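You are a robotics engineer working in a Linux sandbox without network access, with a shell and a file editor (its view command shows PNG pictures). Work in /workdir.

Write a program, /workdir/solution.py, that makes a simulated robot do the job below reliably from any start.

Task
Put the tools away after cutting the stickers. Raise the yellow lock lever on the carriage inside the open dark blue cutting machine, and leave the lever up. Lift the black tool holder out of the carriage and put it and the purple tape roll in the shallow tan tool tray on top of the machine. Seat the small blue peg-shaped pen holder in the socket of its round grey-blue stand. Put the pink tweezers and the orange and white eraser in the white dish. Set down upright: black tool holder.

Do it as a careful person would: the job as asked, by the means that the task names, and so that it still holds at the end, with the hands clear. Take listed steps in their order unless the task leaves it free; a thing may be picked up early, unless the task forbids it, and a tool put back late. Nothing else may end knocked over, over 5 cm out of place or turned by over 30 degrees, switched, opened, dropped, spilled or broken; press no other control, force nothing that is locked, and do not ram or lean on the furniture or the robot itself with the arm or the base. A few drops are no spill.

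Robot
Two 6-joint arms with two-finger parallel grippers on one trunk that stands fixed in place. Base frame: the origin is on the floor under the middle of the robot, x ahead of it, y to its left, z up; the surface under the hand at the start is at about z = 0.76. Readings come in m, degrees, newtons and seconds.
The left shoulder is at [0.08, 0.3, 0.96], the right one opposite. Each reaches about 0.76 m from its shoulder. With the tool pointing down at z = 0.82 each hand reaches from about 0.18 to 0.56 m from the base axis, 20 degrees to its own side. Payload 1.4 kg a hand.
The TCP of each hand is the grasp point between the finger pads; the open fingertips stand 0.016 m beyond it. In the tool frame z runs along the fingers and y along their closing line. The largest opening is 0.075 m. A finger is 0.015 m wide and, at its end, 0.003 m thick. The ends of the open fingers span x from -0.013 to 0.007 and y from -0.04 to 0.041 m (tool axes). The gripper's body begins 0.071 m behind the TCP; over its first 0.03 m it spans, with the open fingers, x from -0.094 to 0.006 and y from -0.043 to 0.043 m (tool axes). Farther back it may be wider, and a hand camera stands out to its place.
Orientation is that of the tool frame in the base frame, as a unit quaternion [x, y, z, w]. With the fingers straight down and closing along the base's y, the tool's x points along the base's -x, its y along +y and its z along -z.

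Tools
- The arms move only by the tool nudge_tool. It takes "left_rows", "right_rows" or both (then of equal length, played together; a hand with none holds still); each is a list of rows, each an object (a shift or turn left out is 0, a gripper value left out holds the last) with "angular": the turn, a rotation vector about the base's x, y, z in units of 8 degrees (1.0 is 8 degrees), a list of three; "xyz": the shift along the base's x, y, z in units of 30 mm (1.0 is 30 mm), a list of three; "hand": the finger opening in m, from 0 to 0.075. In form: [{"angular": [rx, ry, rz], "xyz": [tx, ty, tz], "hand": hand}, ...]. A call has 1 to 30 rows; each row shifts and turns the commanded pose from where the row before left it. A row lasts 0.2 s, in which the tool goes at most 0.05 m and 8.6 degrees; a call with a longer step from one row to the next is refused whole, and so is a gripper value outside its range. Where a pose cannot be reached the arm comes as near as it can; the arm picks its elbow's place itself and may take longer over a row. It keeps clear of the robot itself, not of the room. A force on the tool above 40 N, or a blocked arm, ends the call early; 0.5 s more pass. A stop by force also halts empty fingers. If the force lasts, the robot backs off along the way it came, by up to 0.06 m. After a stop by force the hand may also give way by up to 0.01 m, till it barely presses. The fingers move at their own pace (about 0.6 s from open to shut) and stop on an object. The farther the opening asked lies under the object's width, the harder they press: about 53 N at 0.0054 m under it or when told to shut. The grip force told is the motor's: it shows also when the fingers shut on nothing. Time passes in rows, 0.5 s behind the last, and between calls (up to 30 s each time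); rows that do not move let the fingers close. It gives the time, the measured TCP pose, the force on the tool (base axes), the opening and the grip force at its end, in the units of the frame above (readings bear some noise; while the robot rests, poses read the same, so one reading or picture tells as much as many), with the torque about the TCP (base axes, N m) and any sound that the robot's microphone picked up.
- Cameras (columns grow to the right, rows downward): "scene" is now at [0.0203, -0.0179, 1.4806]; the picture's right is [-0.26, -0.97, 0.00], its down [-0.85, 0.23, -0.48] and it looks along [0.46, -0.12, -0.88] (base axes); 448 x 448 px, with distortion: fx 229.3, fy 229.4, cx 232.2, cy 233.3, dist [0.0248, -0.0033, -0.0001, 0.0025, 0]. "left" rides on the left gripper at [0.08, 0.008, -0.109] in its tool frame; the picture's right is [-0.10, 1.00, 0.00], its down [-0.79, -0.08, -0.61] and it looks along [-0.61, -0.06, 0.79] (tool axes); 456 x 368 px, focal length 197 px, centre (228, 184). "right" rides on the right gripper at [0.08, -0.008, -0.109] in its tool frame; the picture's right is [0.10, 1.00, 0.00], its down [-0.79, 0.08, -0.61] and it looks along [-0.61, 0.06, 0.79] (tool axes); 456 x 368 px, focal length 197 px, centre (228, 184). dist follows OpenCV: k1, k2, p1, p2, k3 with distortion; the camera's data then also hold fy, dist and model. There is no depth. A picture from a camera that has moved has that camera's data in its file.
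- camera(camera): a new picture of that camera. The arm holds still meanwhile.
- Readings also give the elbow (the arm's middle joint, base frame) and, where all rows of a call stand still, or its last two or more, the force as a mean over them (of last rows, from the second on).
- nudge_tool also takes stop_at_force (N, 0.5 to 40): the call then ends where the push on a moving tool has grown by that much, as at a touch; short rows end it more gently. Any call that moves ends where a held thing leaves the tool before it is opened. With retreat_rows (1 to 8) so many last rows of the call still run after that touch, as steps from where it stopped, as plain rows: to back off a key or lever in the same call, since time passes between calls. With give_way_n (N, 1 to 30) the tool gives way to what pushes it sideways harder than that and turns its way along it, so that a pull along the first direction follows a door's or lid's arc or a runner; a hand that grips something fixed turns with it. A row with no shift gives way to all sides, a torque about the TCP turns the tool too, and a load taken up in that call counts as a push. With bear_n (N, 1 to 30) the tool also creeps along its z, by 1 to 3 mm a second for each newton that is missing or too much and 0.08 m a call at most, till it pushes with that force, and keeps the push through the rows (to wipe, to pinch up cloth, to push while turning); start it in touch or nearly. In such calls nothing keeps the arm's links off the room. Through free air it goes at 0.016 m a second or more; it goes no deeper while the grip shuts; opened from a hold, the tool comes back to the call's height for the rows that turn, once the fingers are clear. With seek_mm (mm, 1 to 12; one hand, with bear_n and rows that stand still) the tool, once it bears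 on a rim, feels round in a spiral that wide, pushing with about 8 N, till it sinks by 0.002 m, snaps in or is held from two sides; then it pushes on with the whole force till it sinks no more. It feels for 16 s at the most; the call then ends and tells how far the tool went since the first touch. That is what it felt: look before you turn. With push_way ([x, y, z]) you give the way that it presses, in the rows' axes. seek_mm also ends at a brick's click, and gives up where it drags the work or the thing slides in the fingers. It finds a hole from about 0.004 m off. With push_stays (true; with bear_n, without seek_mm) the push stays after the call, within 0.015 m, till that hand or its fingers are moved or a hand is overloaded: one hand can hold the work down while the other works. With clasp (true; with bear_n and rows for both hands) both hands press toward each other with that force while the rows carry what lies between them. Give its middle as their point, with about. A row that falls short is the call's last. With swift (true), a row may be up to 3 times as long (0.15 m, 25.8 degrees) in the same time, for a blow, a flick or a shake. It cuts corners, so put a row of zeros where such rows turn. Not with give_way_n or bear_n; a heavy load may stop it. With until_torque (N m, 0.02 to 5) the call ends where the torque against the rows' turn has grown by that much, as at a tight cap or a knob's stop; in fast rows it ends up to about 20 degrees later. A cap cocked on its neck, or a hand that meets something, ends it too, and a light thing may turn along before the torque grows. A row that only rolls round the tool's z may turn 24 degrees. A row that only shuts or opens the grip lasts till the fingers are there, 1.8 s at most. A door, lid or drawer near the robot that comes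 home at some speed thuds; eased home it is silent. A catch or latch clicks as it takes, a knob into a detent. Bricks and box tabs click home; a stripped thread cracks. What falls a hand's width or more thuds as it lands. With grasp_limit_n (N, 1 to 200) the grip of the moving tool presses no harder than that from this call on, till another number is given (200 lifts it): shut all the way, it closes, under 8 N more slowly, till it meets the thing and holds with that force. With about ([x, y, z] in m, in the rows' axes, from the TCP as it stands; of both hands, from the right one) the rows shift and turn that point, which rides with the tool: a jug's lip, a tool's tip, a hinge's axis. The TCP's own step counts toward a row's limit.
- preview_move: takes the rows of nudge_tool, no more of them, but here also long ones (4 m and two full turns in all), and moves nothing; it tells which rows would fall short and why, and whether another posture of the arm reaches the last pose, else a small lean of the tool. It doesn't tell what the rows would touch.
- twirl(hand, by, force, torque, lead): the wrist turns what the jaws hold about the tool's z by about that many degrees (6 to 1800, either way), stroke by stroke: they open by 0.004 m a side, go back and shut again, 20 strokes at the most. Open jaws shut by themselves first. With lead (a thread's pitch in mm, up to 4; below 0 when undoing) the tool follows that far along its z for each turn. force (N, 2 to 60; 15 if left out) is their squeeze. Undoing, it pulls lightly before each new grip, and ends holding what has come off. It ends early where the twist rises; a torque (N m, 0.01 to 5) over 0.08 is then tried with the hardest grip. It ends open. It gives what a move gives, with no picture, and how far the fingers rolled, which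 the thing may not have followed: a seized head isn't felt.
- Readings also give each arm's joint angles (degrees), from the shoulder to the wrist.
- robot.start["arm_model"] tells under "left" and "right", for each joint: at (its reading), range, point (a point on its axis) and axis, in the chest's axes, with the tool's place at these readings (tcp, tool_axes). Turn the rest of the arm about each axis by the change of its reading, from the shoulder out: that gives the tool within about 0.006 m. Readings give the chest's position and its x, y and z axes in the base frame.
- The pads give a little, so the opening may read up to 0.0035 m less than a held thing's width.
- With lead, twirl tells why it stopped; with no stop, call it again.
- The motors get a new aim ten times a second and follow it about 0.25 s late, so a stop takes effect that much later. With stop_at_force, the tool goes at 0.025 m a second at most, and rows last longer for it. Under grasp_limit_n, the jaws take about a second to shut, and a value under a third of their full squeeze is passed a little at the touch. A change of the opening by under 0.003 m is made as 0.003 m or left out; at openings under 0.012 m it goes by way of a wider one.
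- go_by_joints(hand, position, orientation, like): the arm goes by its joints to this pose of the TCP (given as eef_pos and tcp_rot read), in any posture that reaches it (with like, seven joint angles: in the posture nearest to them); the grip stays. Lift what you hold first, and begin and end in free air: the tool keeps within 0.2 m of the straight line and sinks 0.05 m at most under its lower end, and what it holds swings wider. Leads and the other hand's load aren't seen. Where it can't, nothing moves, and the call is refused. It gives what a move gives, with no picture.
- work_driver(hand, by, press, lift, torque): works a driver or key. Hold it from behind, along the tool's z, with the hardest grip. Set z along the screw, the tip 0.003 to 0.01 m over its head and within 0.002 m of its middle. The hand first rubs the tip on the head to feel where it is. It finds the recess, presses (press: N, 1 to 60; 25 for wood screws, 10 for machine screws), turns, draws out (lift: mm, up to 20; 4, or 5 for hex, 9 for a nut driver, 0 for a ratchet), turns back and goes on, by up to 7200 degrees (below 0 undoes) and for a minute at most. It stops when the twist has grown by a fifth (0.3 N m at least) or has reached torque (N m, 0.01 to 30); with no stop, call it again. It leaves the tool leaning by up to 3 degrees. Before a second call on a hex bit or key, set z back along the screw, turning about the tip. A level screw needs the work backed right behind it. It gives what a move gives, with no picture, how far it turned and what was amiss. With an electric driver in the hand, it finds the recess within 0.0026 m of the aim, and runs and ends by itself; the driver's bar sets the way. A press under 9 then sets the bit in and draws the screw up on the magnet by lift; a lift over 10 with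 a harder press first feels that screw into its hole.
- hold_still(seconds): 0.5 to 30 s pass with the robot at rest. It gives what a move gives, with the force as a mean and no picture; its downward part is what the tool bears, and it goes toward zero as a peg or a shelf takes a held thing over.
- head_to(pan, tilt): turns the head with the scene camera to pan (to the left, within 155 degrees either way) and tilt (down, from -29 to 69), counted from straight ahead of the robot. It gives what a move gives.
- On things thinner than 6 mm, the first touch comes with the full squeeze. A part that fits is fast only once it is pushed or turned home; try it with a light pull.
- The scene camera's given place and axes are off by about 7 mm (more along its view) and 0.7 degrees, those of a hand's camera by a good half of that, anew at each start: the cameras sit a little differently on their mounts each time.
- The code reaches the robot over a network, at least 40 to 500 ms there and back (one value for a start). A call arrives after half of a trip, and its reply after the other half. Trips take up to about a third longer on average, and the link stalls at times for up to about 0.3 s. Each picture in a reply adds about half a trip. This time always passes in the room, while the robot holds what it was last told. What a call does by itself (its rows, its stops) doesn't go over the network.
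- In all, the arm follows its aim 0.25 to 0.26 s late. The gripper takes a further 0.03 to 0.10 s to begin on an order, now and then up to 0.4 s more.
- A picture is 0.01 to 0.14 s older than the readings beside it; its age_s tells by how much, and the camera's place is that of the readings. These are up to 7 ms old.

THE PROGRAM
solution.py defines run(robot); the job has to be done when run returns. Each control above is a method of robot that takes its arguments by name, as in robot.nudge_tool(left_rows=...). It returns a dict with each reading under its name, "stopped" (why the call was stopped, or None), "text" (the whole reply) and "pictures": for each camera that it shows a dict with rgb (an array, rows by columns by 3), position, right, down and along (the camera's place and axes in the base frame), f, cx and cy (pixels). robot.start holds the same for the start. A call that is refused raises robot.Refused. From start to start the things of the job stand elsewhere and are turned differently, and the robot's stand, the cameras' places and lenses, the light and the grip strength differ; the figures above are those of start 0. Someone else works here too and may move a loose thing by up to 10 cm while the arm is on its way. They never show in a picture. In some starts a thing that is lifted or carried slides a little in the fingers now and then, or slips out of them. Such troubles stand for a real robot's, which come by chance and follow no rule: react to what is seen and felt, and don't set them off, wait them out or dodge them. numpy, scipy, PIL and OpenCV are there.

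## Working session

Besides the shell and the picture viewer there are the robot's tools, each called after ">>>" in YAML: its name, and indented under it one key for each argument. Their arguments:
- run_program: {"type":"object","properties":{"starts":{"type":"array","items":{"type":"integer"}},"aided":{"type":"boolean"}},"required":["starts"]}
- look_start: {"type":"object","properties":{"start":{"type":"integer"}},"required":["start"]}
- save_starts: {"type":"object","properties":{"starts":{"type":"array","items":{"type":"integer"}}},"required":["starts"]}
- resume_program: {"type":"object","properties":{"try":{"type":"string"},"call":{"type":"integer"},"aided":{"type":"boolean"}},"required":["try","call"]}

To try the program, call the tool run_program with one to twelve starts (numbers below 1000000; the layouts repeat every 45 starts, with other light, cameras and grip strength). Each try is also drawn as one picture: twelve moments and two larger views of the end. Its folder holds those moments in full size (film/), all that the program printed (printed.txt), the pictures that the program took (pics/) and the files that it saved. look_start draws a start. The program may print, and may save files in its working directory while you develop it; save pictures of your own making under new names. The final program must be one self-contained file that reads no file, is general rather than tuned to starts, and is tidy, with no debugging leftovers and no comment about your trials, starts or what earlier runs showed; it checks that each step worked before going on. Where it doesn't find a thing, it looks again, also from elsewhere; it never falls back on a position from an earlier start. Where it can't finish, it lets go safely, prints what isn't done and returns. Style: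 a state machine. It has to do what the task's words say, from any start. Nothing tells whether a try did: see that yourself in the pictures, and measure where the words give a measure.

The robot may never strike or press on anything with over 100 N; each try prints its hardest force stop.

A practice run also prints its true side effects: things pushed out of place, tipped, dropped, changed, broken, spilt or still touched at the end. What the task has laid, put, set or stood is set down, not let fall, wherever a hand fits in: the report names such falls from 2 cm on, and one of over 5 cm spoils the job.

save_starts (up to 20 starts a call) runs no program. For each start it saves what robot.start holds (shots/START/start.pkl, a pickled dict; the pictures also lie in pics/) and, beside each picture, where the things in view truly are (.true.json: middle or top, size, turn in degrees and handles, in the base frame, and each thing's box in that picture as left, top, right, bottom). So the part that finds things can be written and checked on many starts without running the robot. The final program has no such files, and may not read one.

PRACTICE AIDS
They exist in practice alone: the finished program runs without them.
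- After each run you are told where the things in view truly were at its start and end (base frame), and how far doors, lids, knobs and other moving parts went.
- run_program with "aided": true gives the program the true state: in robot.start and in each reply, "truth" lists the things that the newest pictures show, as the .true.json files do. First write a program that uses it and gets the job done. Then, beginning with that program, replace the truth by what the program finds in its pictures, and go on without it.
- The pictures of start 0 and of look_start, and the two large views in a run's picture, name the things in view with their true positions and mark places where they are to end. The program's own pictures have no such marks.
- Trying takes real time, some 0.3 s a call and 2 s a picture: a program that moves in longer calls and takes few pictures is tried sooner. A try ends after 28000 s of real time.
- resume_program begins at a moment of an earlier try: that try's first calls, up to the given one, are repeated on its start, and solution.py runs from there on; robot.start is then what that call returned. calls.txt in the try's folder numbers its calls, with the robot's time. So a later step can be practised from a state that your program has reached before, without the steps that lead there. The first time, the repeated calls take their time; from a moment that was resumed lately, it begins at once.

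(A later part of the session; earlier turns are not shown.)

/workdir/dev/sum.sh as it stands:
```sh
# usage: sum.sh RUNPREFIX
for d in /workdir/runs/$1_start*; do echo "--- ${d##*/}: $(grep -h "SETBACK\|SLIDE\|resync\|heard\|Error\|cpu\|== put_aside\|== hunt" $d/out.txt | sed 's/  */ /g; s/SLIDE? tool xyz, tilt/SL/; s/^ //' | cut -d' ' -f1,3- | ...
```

>>> run_program:
  starts: [2,23,25,26]
  aided: true

```text
start 2: the program crashed; ended at 154 s after 76 calls; force stops 0; side effects: cut holder is still touched; picture: runs/019_start2/film.png
truly, at the start (base frame, m): washi tape middle [0.334, 0.262, 0.767], turned -43.0 degrees; plotter tool tray top [0.674, 0.179, 0.886], turned -45.0 degrees; holder lock lever middle [0.695, 0.052, 0.84], turned to 0.0 degrees (shut 0.0, open 75.0); contour holder middle [0.685, 0.063, 0.829], turned -45.0 degrees; pen holder middle [0.382, 0.112, 0.772], turned 51.0 degrees; holder stand top [0.453, -0.042, 0.764], turned -45.0 degrees; craft tweezers middle [0.605, -0.303, 0.761], turned -30.0 degrees; sorting dish middle [0.82, -0.322, 0.781], turned -129.0 degrees; data lead middle [0.401, 0.427, 0.763]; paper offcut middle [0.427, 0.428, 0.761], its own corners [[0.41, 0.451, 0.76], [0.414, 0.401, 0.76], [0.444, 0.404, 0.76], [0.439, 0.454, 0.76]], 100% lying open; data lead connector middle [0.278, 0.439, 0.764], turned 162.0 degrees; steel ruler middle [0.468, 0.472, 0.766], turned -129.0 degrees; gift tag middle [0.464, 0.476, 0.761], its own corners [[0.431, 0.492, 0.76], [0.461, 0.44, 0.76], [0.496, 0.46, 0.76], [0.466, 0.512, 0.76]], 100% lying open; data lead connector middle [0.337, 0.491, 0.764], turned 179.0 degrees; tweezer leg middle [0.598, -0.299, 0.765], turned to -0.0 degrees (shut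 0.0, open 3.0); holder stand middle [0.453, -0.042, 0.775], turned -45.0 degrees
truly, at the end (base frame, m): washi tape middle [0.334, 0.262, 0.767], turned -43.0 degrees; plotter tool tray top [0.674, 0.179, 0.886], turned -45.0 degrees; holder lock lever middle [0.712, 0.049, 0.84], turned to 75.0 degrees (shut 0.0, open 75.0); contour holder middle [0.687, 0.063, 0.848], turned -43.0 degrees; pen holder middle [0.382, 0.112, 0.772], turned 51.0 degrees; holder stand top [0.453, -0.042, 0.764], turned -45.0 degrees; sorting dish middle [0.82, -0.322, 0.781], turned -129.0 degrees; eraser middle [0.72, -0.436, 0.766], turned 61.0 degrees; plotter carriage middle [0.702, 0.077, 0.837], slid to 0.0914 (shut -0.052, open 0.252); craft plotter middle [0.715, 0.079, 0.829], turned -45.0 degrees; plotter front cover middle [0.598, -0.038, 0.783], turned to 119.6 degrees (shut 0.0, open 120.0); plotter control panel middle [0.834, 0.019, 0.911], turned to 12.0 degrees (shut 12.0, open 62.0); holder stand middle [0.453, -0.042, 0.775], turned -45.0 degrees; tweezer leg middle [0.598, -0.299, 0.765], turned to -0.0 degrees (shut 0.0, open 3.0)
truly, parts that move: holder lock lever turns from 0 (shut) to 75 (open) degrees: 0 at the start, 0 to 75 on the way, 75 at the end; tweezer leg turns from 0 (shut) to 3 (open) degrees: -0 at the start, -0 to -0 on the way, -0 at the end; plotter front cover turns from 0 (shut) to 120 (open) degrees: 119.6 at the start, 119.6 to 119.6 on the way, 119.6 at the end; plotter carriage slides from -52 (shut) to 252 (open) mm: 90 at the start, 90 to 92.5 on the way, 91.4 at the end; plotter control panel turns from 12 (shut) to 62 (open) degrees: 12 at the start, 12 to 12 on the way, 12 at the end
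Setback: the lock lever is not yet at its stop
Traceback (most recent call last):
  File "solution.py", line 1935, in run
    _R.job=Job(_R); _R.job.run()
                    ~~~~~~~~~~^^
  File "solution.py", line 1329, in run
    state = state()
  File "solution.py", line 1475, in extract
    arm.glide(moved(start, SLEEVE_EXIT[0]), speed=0.015, learn=False)
    ~~~~~~~~~^^^^^^^^^^^^^^^^^^^^^^^^^^^^^^^^^^^^^^^^^^^^^^^^^^^^^^^^
  File "solution.py", line 671, in glide
    self.follow(self.reach(twisted(corners[leg], steps[leg] * (place - leg)[:, None])), learn)
    ~~~~~~~~~~~^^^^^^^^^^^^^^^^^^^^^^^^^^^^^^^^^^^^^^^^^^^^^^^^^^^^^^^^^^^^^^^^^^^^^^^^^^^^^^^
  File "solution.py", line 651, in follow
    self.nudge(rows[first:first + 30])
    ~~~~~~~~~~^^^^^^^^^^^^^^^^^^^^^^^^
  File "solution.py", line 626, in nudge
    reply = self.robot.nudge_tool(**{self.side + "_rows": rows}, **options)
  File "solution.py", line 1905, in f
    o=s.fault(n,kw,o)
  File "solution.py", line 1891, in fault
    if n=='nudge_tool' and a and a.load and a.load.kind.name in s.faults:
                                            ^^^^^^^^^^^^^^^^^^^^^^^^^^^^
TypeError: argument of type 'function' is not iterable

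start 23: the program crashed; ended at 101 s after 42 calls; force stops 0; side effects: cut holder is still touched; picture: runs/019_start23/film.png
truly, at the start (base frame, m): washi tape middle [0.495, 0.249, 0.767], turned -162.0 degrees; plotter tool tray top [0.703, 0.05, 0.886], turned -90.0 degrees; holder lock lever middle [0.628, -0.054, 0.84], turned to 0.0 degrees (shut 0.0, open 75.0); contour holder middle [0.629, -0.04, 0.829], turned -90.0 degrees; pen holder middle [0.299, 0.172, 0.772], turned -68.0 degrees; holder stand top [0.39, 0.05, 0.764], turned -90.0 degrees; craft tweezers middle [0.34, -0.079, 0.761], turned -73.0 degrees; sorting dish middle [0.449, -0.406, 0.781], turned 179.0 degrees; eraser middle [0.335, -0.357, 0.766], turned 52.0 degrees; tweezer leg middle [0.337, -0.072, 0.765], turned to -0.0 degrees (shut 0.0, open 3.0); holder stand middle [0.39, 0.05, 0.775], turned -90.0 degrees; plotter front cover middle [0.496, -0.05, 0.783], turned to 119.6 degrees (shut 0.0, open 120.0); feed key middle [0.671, -0.148, 0.91], slid to -0.0 (shut 0.0, open 0.002); data lead connector middle [0.607, 0.514, 0.764], turned 117.0 degrees; plotter control panel middle [0.703, -0.176, 0.911], turned to 12.0 degrees (shut 12.0, open 62.0); data lead middle [0.685, 0.419, 0.763]
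truly, at the end (base frame, m): plotter tool tray top [0.703, 0.05, 0.886], turned -90.0 degrees; holder lock lever middle [0.638, -0.069, 0.84], turned to 75.0 degrees (shut 0.0, open 75.0); contour holder middle [0.629, -0.041, 0.85], turned -91.0 degrees; pen holder middle [0.299, 0.172, 0.772], turned -68.0 degrees; holder stand top [0.39, 0.05, 0.764], turned -90.0 degrees; sorting dish middle [0.449, -0.406, 0.781], turned 179.0 degrees; eraser middle [0.335, -0.357, 0.766], turned 52.0 degrees; plotter carriage middle [0.651, -0.043, 0.837], slid to 0.0917 (shut -0.052, open 0.252); craft plotter middle [0.661, -0.05, 0.829], turned -90.0 degrees; plotter front cover middle [0.496, -0.05, 0.783], turned to 119.6 degrees (shut 0.0, open 120.0); plotter control panel middle [0.703, -0.176, 0.911], turned to 12.0 degrees (shut 12.0, open 62.0); holder stand middle [0.39, 0.05, 0.775], turned -90.0 degrees; tweezer leg middle [0.337, -0.072, 0.765], turned to -0.0 degrees (shut 0.0, open 3.0)
truly, parts that move: holder lock lever turns from 0 (shut) to 75 (open) degrees: 0 at the start, 0 to 75 on the way, 75 at the end; tweezer leg turns from 0 (shut) to 3 (open) degrees: -0 at the start, -0 to -0 on the way, -0 at the end; plotter front cover turns from 0 (shut) to 120 (open) degrees: 119.6 at the start, 119.6 to 119.6 on the way, 119.6 at the end; feed key slides from 0 (shut) to 2 (open) mm: -0 at the start, -0 to -0 on the way, -0 at the end; plotter control panel turns from 12 (shut) to 62 (open) degrees: 12 at the start, 12 to 12 on the way, 12 at the end; notebook cover turns from 0 (shut) to 180 (open) degrees: -0 at the start, -0 to -0 on the way, -0 at the end; plotter carriage slides from -52 (shut) to 252 (open) mm: 90 at the start, 90 to 91.7 on the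 way, 91.7 at the end; power key slides from 0 (shut) to 2 (open) mm: -0 at the start, -0 to -0 on the way, -0 at the end
Traceback (most recent call last):
  File "solution.py", line 1935, in run
    _R.job=Job(_R); _R.job.run()
                    ~~~~~~~~~~^^
  File "solution.py", line 1329, in run
    state = state()
  File "solution.py", line 1475, in extract
    arm.glide(moved(start, SLEEVE_EXIT[0]), speed=0.015, learn=False)
    ~~~~~~~~~^^^^^^^^^^^^^^^^^^^^^^^^^^^^^^^^^^^^^^^^^^^^^^^^^^^^^^^^
  File "solution.py", line 671, in glide
    self.follow(self.reach(twisted(corners[leg], steps[leg] * (place - leg)[:, None])), learn)
    ~~~~~~~~~~~^^^^^^^^^^^^^^^^^^^^^^^^^^^^^^^^^^^^^^^^^^^^^^^^^^^^^^^^^^^^^^^^^^^^^^^^^^^^^^^
  File "solution.py", line 651, in follow
    self.nudge(rows[first:first + 30])
    ~~~~~~~~~~^^^^^^^^^^^^^^^^^^^^^^^^
  File "solution.py", line 626, in nudge
    reply = self.robot.nudge_tool(**{self.side + "_rows": rows}, **options)
  File "solution.py", line 1905, in f
    o=s.fault(n,kw,o)
  File "solution.py", line 1891, in fault
    if n=='nudge_tool' and a and a.load and a.load.kind.name in s.faults:
                                            ^^^^^^^^^^^^^^^^^^^^^^^^^^^^
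TypeError: argument of type 'function' is not iterable

start 25: the program crashed; ended at 101 s after 55 calls; force stops 0; side effects: cut holder is still touched; picture: runs/019_start25/film.png
truly, at the start (base frame, m): washi tape middle [0.117, 0.67, 0.767], turned -44.0 degrees; holder lock lever middle [0.553, 0.547, 0.84], turned to 0.0 degrees (shut 0.0, open 75.0); contour holder middle [0.544, 0.558, 0.829], turned -45.0 degrees; pen holder middle [0.193, 0.596, 0.785], turned 50.0 degrees; holder stand top [0.311, 0.453, 0.764], turned -45.0 degrees; craft tweezers middle [0.485, 0.152, 0.761], turned 89.0 degrees; sorting dish middle [0.69, 0.156, 0.781], turned -42.0 degrees; eraser middle [0.656, 0.008, 0.766], turned -102.0 degrees; plotter front cover middle [0.457, 0.457, 0.783], turned to 119.6 degrees (shut 0.0, open 120.0); holder stand middle [0.311, 0.453, 0.775], turned -45.0 degrees; tweezer leg middle [0.485, 0.145, 0.765], turned to -0.0 degrees (shut 0.0, open 3.0); plotter carriage middle [0.56, 0.573, 0.837], slid to 0.09 (shut -0.052, open 0.252); feed key middle [0.65, 0.511, 0.91], slid to -0.0 (shut 0.0, open 0.002); start key middle [0.68, 0.481, 0.91], slid to -0.0 (shut 0.0, open 0.002); home key middle [0.71, 0.452, 0.91], slid to -0.0 (shut 0.0, open 0.002); craft plotter middle [0.574, 0.574, 0.829], turned -45.0 degrees
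truly, at the end (base frame, m): washi tape middle [0.117, 0.67, 0.767], turned -44.0 degrees; holder lock lever middle [0.57, 0.545, 0.84], turned to 75.0 degrees (shut 0.0, open 75.0); contour holder middle [0.543, 0.558, 0.85], turned -43.0 degrees; pen holder middle [0.193, 0.596, 0.785], turned 50.0 degrees; holder stand top [0.311, 0.453, 0.764], turned -45.0 degrees; craft tweezers middle [0.485, 0.152, 0.761], turned 89.0 degrees; sorting dish middle [0.69, 0.156, 0.781], turned -42.0 degrees; plotter carriage middle [0.56, 0.573, 0.837], slid to 0.09 (shut -0.052, open 0.252); craft plotter middle [0.574, 0.574, 0.829], turned -45.0 degrees; plotter front cover middle [0.457, 0.457, 0.783], turned to 119.6 degrees (shut 0.0, open 120.0); plotter control panel middle [0.693, 0.514, 0.911], turned to 12.0 degrees (shut 12.0, open 62.0); holder stand middle [0.311, 0.453, 0.775], turned -45.0 degrees; tweezer leg middle [0.485, 0.145, 0.765], turned to -0.0 degrees (shut 0.0, open 3.0)
truly, parts that move: holder lock lever turns from 0 (shut) to 75 (open) degrees: 0 at the start, 0 to 75 on the way, 75 at the end; plotter front cover turns from 0 (shut) to 120 (open) degrees: 119.6 at the start, 119.6 to 119.6 on the way, 119.6 at the end; tweezer leg turns from 0 (shut) to 3 (open) degrees: -0 at the start, -0 to -0 on the way, -0 at the end; plotter carriage slides from -52 (shut) to 252 (open) mm: 90 at the start, 90 to 90.3 on the way, 90 at the end; feed key slides from 0 (shut) to 2 (open) mm: -0 at the start, -0 to -0 on the way, -0 at the end; start key slides from 0 (shut) to 2 (open) mm: -0 at the start, -0 to -0 on the way, -0 at the end; home key slides from 0 (shut) to 2 (open) mm: -0 at the start, -0 to -0 on the way, -0 at the end; plotter control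 panel turns from 12 (shut) to 62 (open) degrees: 12 at the start, 12 to 12 on the way, 12 at the end
Traceback (most recent call last):
  File "solution.py", line 1935, in run
    _R.job=Job(_R); _R.job.run()
                    ~~~~~~~~~~^^
  File "solution.py", line 1329, in run
    state = state()
  File "solution.py", line 1475, in extract
    arm.glide(moved(start, SLEEVE_EXIT[0]), speed=0.015, learn=False)
    ~~~~~~~~~^^^^^^^^^^^^^^^^^^^^^^^^^^^^^^^^^^^^^^^^^^^^^^^^^^^^^^^^
  File "solution.py", line 671, in glide
    self.follow(self.reach(twisted(corners[leg], steps[leg] * (place - leg)[:, None])), learn)
    ~~~~~~~~~~~^^^^^^^^^^^^^^^^^^^^^^^^^^^^^^^^^^^^^^^^^^^^^^^^^^^^^^^^^^^^^^^^^^^^^^^^^^^^^^^
  File "solution.py", line 651, in follow
    self.nudge(rows[first:first + 30])
    ~~~~~~~~~~^^^^^^^^^^^^^^^^^^^^^^^^
  File "solution.py", line 626, in nudge
    reply = self.robot.nudge_tool(**{self.side + "_rows": rows}, **options)
  File "solution.py", line 1905, in f
    o=s.fault(n,kw,o)
  File "solution.py", line 1891, in fault
    if n=='nudge_tool' and a and a.load and a.load.kind.name in s.faults:
                                            ^^^^^^^^^^^^^^^^^^^^^^^^^^^^
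TypeError: argument of type 'function' is not iterable

start 26: the program crashed; ended at 84 s after 47 calls; force stops 0; side effects: cut holder is still touched; picture: runs/019_start26/film.png
truly, at the start (base frame, m): washi tape middle [0.267, 0.241, 0.767], turned 14.0 degrees; plotter tool tray top [0.603, 0.32, 0.886], turned -45.0 degrees; contour holder middle [0.615, 0.204, 0.829], turned -45.0 degrees; pen holder middle [0.247, 0.067, 0.785], turned 177.0 degrees; holder stand top [0.382, 0.099, 0.764], turned -45.0 degrees; sorting dish middle [0.798, -0.185, 0.781], turned 54.0 degrees; eraser middle [0.709, -0.351, 0.766], turned 17.0 degrees; holder stand middle [0.382, 0.099, 0.775], turned -45.0 degrees; tweezer leg middle [0.537, -0.147, 0.765], turned to -0.0 degrees (shut 0.0, open 3.0); plotter carriage middle [0.631, 0.219, 0.837], slid to 0.09 (shut -0.052, open 0.252); plotter front cover middle [0.528, 0.103, 0.783], turned to 119.6 degrees (shut 0.0, open 120.0); craft plotter middle [0.644, 0.22, 0.829], turned -45.0 degrees; data lead middle [0.33, 0.569, 0.763]; steel ruler middle [0.397, 0.613, 0.766], turned -129.0 degrees; plotter control panel middle [0.763, 0.16, 0.911], turned to 12.0 degrees (shut 12.0, open 62.0); start key middle [0.751, 0.128, 0.91], slid to -0.0 (shut 0.0, open 0.002)
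truly, at the end (base frame, m): washi tape middle [0.267, 0.241, 0.767], turned 14.0 degrees; holder lock lever middle [0.641, 0.191, 0.84], turned to 75.0 degrees (shut 0.0, open 75.0); contour holder middle [0.614, 0.205, 0.849], turned -43.0 degrees; pen holder middle [0.247, 0.067, 0.785], turned 177.0 degrees; holder stand top [0.382, 0.099, 0.764], turned -45.0 degrees; sorting dish middle [0.798, -0.185, 0.781], turned 54.0 degrees; eraser middle [0.709, -0.351, 0.766], turned 17.0 degrees; plotter carriage middle [0.631, 0.219, 0.837], slid to 0.0902 (shut -0.052, open 0.252); craft plotter middle [0.644, 0.22, 0.829], turned -45.0 degrees; plotter front cover middle [0.528, 0.103, 0.783], turned to 119.6 degrees (shut 0.0, open 120.0); plotter control panel middle [0.763, 0.16, 0.911], turned to 12.0 degrees (shut 12.0, open 62.0); holder stand middle [0.382, 0.099, 0.775], turned -45.0 degrees; tweezer leg middle [0.537, -0.147, 0.765], turned to -0.0 degrees (shut 0.0, open 3.0)
truly, parts that move: tweezer leg turns from 0 (shut) to 3 (open) degrees: -0 at the start, -0 to -0 on the way, -0 at the end; plotter carriage slides from -52 (shut) to 252 (open) mm: 90 at the start, 90 to 90.3 on the way, 90.2 at the end; plotter front cover turns from 0 (shut) to 120 (open) degrees: 119.6 at the start, 119.6 to 119.6 on the way, 119.6 at the end; plotter control panel turns from 12 (shut) to 62 (open) degrees: 12 at the start, 12 to 12 on the way, 12 at the end; start key slides from 0 (shut) to 2 (open) mm: -0 at the start, -0 to -0 on the way, -0 at the end; holder lock lever turns from 0 (shut) to 75 (open) degrees: 0 at the start, 0 to 75 on the way, 75 at the end; notebook cover turns from 0 (shut) to 180 (open) degrees: -0 at the start, -0 to -0 on the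 way, -0 at the end; feed key slides from 0 (shut) to 2 (open) mm: -0 at the start, -0 to -0 on the way, -0 at the end
Traceback (most recent call last):
  File "solution.py", line 1935, in run
    _R.job=Job(_R); _R.job.run()
                    ~~~~~~~~~~^^
  File "solution.py", line 1329, in run
    state = state()
  File "solution.py", line 1475, in extract
    arm.glide(moved(start, SLEEVE_EXIT[0]), speed=0.015, learn=False)
    ~~~~~~~~~^^^^^^^^^^^^^^^^^^^^^^^^^^^^^^^^^^^^^^^^^^^^^^^^^^^^^^^^
  File "solution.py", line 671, in glide
    self.follow(self.reach(twisted(corners[leg], steps[leg] * (place - leg)[:, None])), learn)
    ~~~~~~~~~~~^^^^^^^^^^^^^^^^^^^^^^^^^^^^^^^^^^^^^^^^^^^^^^^^^^^^^^^^^^^^^^^^^^^^^^^^^^^^^^^
  File "solution.py", line 651, in follow
    self.nudge(rows[first:first + 30])
    ~~~~~~~~~~^^^^^^^^^^^^^^^^^^^^^^^^
  File "solution.py", line 626, in nudge
    reply = self.robot.nudge_tool(**{self.side + "_rows": rows}, **options)
  File "solution.py", line 1905, in f
    o=s.fault(n,kw,o)
  File "solution.py", line 1891, in fault
    if n=='nudge_tool' and a and a.load and a.load.kind.name in s.faults:
                                            ^^^^^^^^^^^^^^^^^^^^^^^^^^^^
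TypeError: argument of type 'function' is not iterable
```

```bash
cd /workdir && bash dev/sum.sh 019; grep -h faults runs/019*/out.txt
```

```text
--- 019_start2: 34 SETBACK the lock lever is not yet at its stop;54 heard : click;TypeError: of type 'function' is not iterable;75 cpu 5;
--- 019_start23: 25 heard : click;TypeError: of type 'function' is not iterable;41 cpu 4;
--- 019_start25: 40 heard : click;TypeError: of type 'function' is not iterable;54 cpu 4;
--- 019_start26: 31 heard : click;TypeError: of type 'function' is not iterable;46 cpu 3;
    if n=='nudge_tool' and a and a.load and a.load.kind.name in s.faults:
    if n=='nudge_tool' and a and a.load and a.load.kind.name in s.faults:
    if n=='nudge_tool' and a and a.load and a.load.kind.name in s.faults:
    if n=='nudge_tool' and a and a.load and a.load.kind.name in s.faults:
```

```bash
cd /workdir && cat dev/tail.py && cat dev/build.py && wc -l src/*.py && ls runs
```

```text
# ---- development only
import pickle as _pickle, time as _time
np.set_printoptions(precision=1, suppress=True, linewidth=170)
_R = None
NAMES = {HOLDER:'contour holder',TAPE:'washi tape',PEN:'pen holder',TWEEZERS:'craft tweezers',ERASER:'eraser',STAND:'holder stand',DISH:'sorting dish'}
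class _Rec:
    def __init__(s, robot):
        s._r=robot; s.start=robot.start; s.Refused=robot.Refused; s.L=[('start',{},robot.start)]; s.truth={}; s.t=0; s.M=None; s.old=[]
        import os
        if os.path.exists('/workdir/dev/replay.txt'):
            r,n=open('/workdir/dev/replay.txt').read().split(); s.old=_pickle.load(open(f'/workdir/runs/{r}/log.pkl','rb'))[:int(n)+1]; s.start=s.old[0][2]; s.L=[s.old[0]]
        s.note(s.start); s.out=open('out.txt','w'); s.job=None
    def note(s,o):
        s.fresh=[]
        for t in o.get('truth',[]) or []:
            if 'centre' in t or 'centre' not in s.truth.get(t['name'],{}): s.truth[t['name']]=t; s.fresh.append(t['name'])
        h=s.truth.get('craft plotter')
        if h and 'centre' in h and s.M is None:
            a=np.radians(h['yaw']+90); s.M=frame(yawed(h['yaw']+90),np.array([*h['centre'][:2],0])-yawed(h['yaw']+90)@[.032,0,0])
    def fault(s,n,kw,o):
        import os,json
        if not hasattr(s,'faults'):
            F=json.load(open('/workdir/dev/faults.json')) if os.path.exists('/workdir/dev/faults.json') else {}
            s.faults=dict(F.get(os.getcwd().split('start')[-1].split('/')[0],F.get('any',{}))); trace('faults',os.getcwd(),s.faults) if F else 0
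        a=s.job and s.job.arm
        if n=='nudge_tool' and a and a.load and a.load.kind.name in s.faults:
            k=a.load.kind.name; s.faults[k]-=1
            if s.faults[k]<=0:
                del s.faults[k]; trace('INJECT drop',k,a.pose[:3,3]*1e3)
                s._r.nudge_tool(**{a.side+'_rows':[{'hand':min(.075,a.opening+.02)},{},{}]}); o=s._r.nudge_tool(**{a.side+'_rows':[{'hand':0.},{},{},{}]})
        return o
    def __getattr__(s,n):
        def f(**kw):
            if len(s.L)<len(s.old):
                assert s.old[len(s.L)][0]==n,(len(s.L),n,s.old[len(s.L)][0]); o=s.old[len(s.L)][2]
                if isinstance(o,str): s.L.append((n,kw,o)); raise s.Refused(o)
            else:
                try: o=getattr(s._r,n)(**kw)
                except s.Refused as e: s.L.append((n,kw,str(e))); raise
                o=s.fault(n,kw,o)
            s.L.append((n,kw,o)); s.note(o); s.t=o.get('t',s.t)
            if 'heard' in o.get('text',''): trace('  heard',o['text'].split('heard')[1][:60].strip())
            if n=='camera' and s.job and s.job.arm and s.job.arm.side==kw['camera']:
                a=s.job.arm; o['est']=dict(mount=a.mount,load=a.load and (a.load.kind.name,a.load.pose),cast=a.cast,pose=a.pose,opening=a.opening)
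                if a.load and NAMES[a.load.kind] in s.fresh and s.M is not None:
                    t=s.truth[NAMES[a.load.kind]]; P=a.pose@a.load.pose; e=Sighting(a.load.kind,P,0,0).middle-apply(inverse(s.M),t['centre'])
                    trace('  load err',e*1e3,'tilt est %.1f true'%np.degrees(np.arccos(min(1,P[2,2]))),t['tilt'],'w %.1f'%(a.opening*1e3))
            return o
        return f
def trace(*a):
    if _R: print('%3d %4.0f'%(len(_R.L)-1,_R.t),*a,file=_R.out,flush=True)
def note_look(a,p):
    if _R and 'est' in _R.L[-1][2]: _R.L[-1][2]['est'].update(pose=a.pose,sure=p.sure,load=a.load and (a.load.kind.name,a.load.pose))
def note_move(a):
    if _R and a.load and NAMES[a.load.kind] in _R.fresh and _R.M is not None and 'centre' in _R.truth[NAMES[a.load.kind]]:
        t=_R.truth[NAMES[a.load.kind]]; P=a.pose@a.load.pose; e=np.r_[a.pose[:3,:3].T@(apply(inverse(_R.M),t['centre'])-Sighting(a.load.kind,P,0,0).middle)*1e3,t['tilt']-np.degrees(np.arccos(min(1,P[2,2])))]
        if abs(e-getattr(a.load,"was",0)).max()>6: trace('  SLIDE? tool xyz, tilt',e,'w %.1f'%(a.opening*1e3))
        a.load.was=e
def fmt(a,b): return twist_between(a,b)*([1/DEG]*3+[1e3]*3)
def describe(P):
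    z=P[:3,2]; h=np.degrees(np.arctan2(-P[0,1],P[1,1])); l=np.degrees(np.arctan2(z[:2]@[np.cos(h*DEG),np.sin(h*DEG)],-z[2])); return '%.0f/%.0f'%(h,l)+('/r%.0f'%np.degrees(np.arcsin(P[2,1])) if abs(P[2,1])>.05 else '')
def trace_thing(job,s):
    t=_R.truth.get(NAMES[s.kind]) if _R else None; e=''
    if t and _R.M is not None and ('centre' in t or 'top' in t): e='err %s'%((s.middle-apply(inverse(_R.M),t.get('centre',t.get('top'))))[:2]*1e3)
    trace('  saw',s.kind.name,'%.2f'%s.score+'*'*s.exact,np.round(s.middle*1e3).astype(int),'hd %.0f'%heading_of(s.pose),'' if s.upright else 'LYING',e)
def run(robot):
    global _R
    _R=_Rec(robot); t0=_time.process_time()
    try:
        _R.job=Job(_R); _R.job.run()
    except Exception:
        import traceback; trace(traceback.format_exc()); raise
    finally:
        trace('cpu %.0f'%(_time.process_time()-t0))
        if _R.M is not None:
            for k,n in NAMES.items():
                t=_R.truth.get(n,{})
                if 'centre' in t: trace('last',n,np.round(apply(inverse(_R.M),t['centre'])*1e3),t.get('tilt'))
        _pickle.dump(_R.L,open('log.pkl','wb'))
import glob,sys
src=''.join(open(f).read() for f in sorted(glob.glob('/workdir/src/p*.py')))
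if sys.argv[1:]==['final']: src=''.join(l for l in src.splitlines(True) if not l.rstrip().endswith('# dev'))
else: src+=open('/workdir/dev/tail.py').read()
compile(src,'solution.py','exec'); open('/workdir/solution.py','w').write(src); print(len(src.splitlines()),'lines')
   98 src/p1_geometry.py
  241 src/p2_pictures.py
   97 src/p3_models.py
  280 src/p4_arm.py
  259 src/p5_things.py
  313 src/p6_planning.py
  575 src/p7_job.py
 1863 total
002_start1
005_start0
006_start1
007_start4
008_start23
008_start29
008_start3
008_start30
008_start37
008_start7
009_start7
010_start7
011_start7
012_start7
013_start7
014_start12
014_start2
014_start23
014_start25
014_start26
014_start4
015_start12
015_start2
015_start25
015_start4
016_start12
017_start1
017_start10
017_start11
017_start12
017_start5
017_start6
017_start8
017_start9
018_start13
018_start14
018_start15
018_start16
018_start17
018_start18
018_start19
018_start20
019_start2
019_start23
019_start25
019_start26
```

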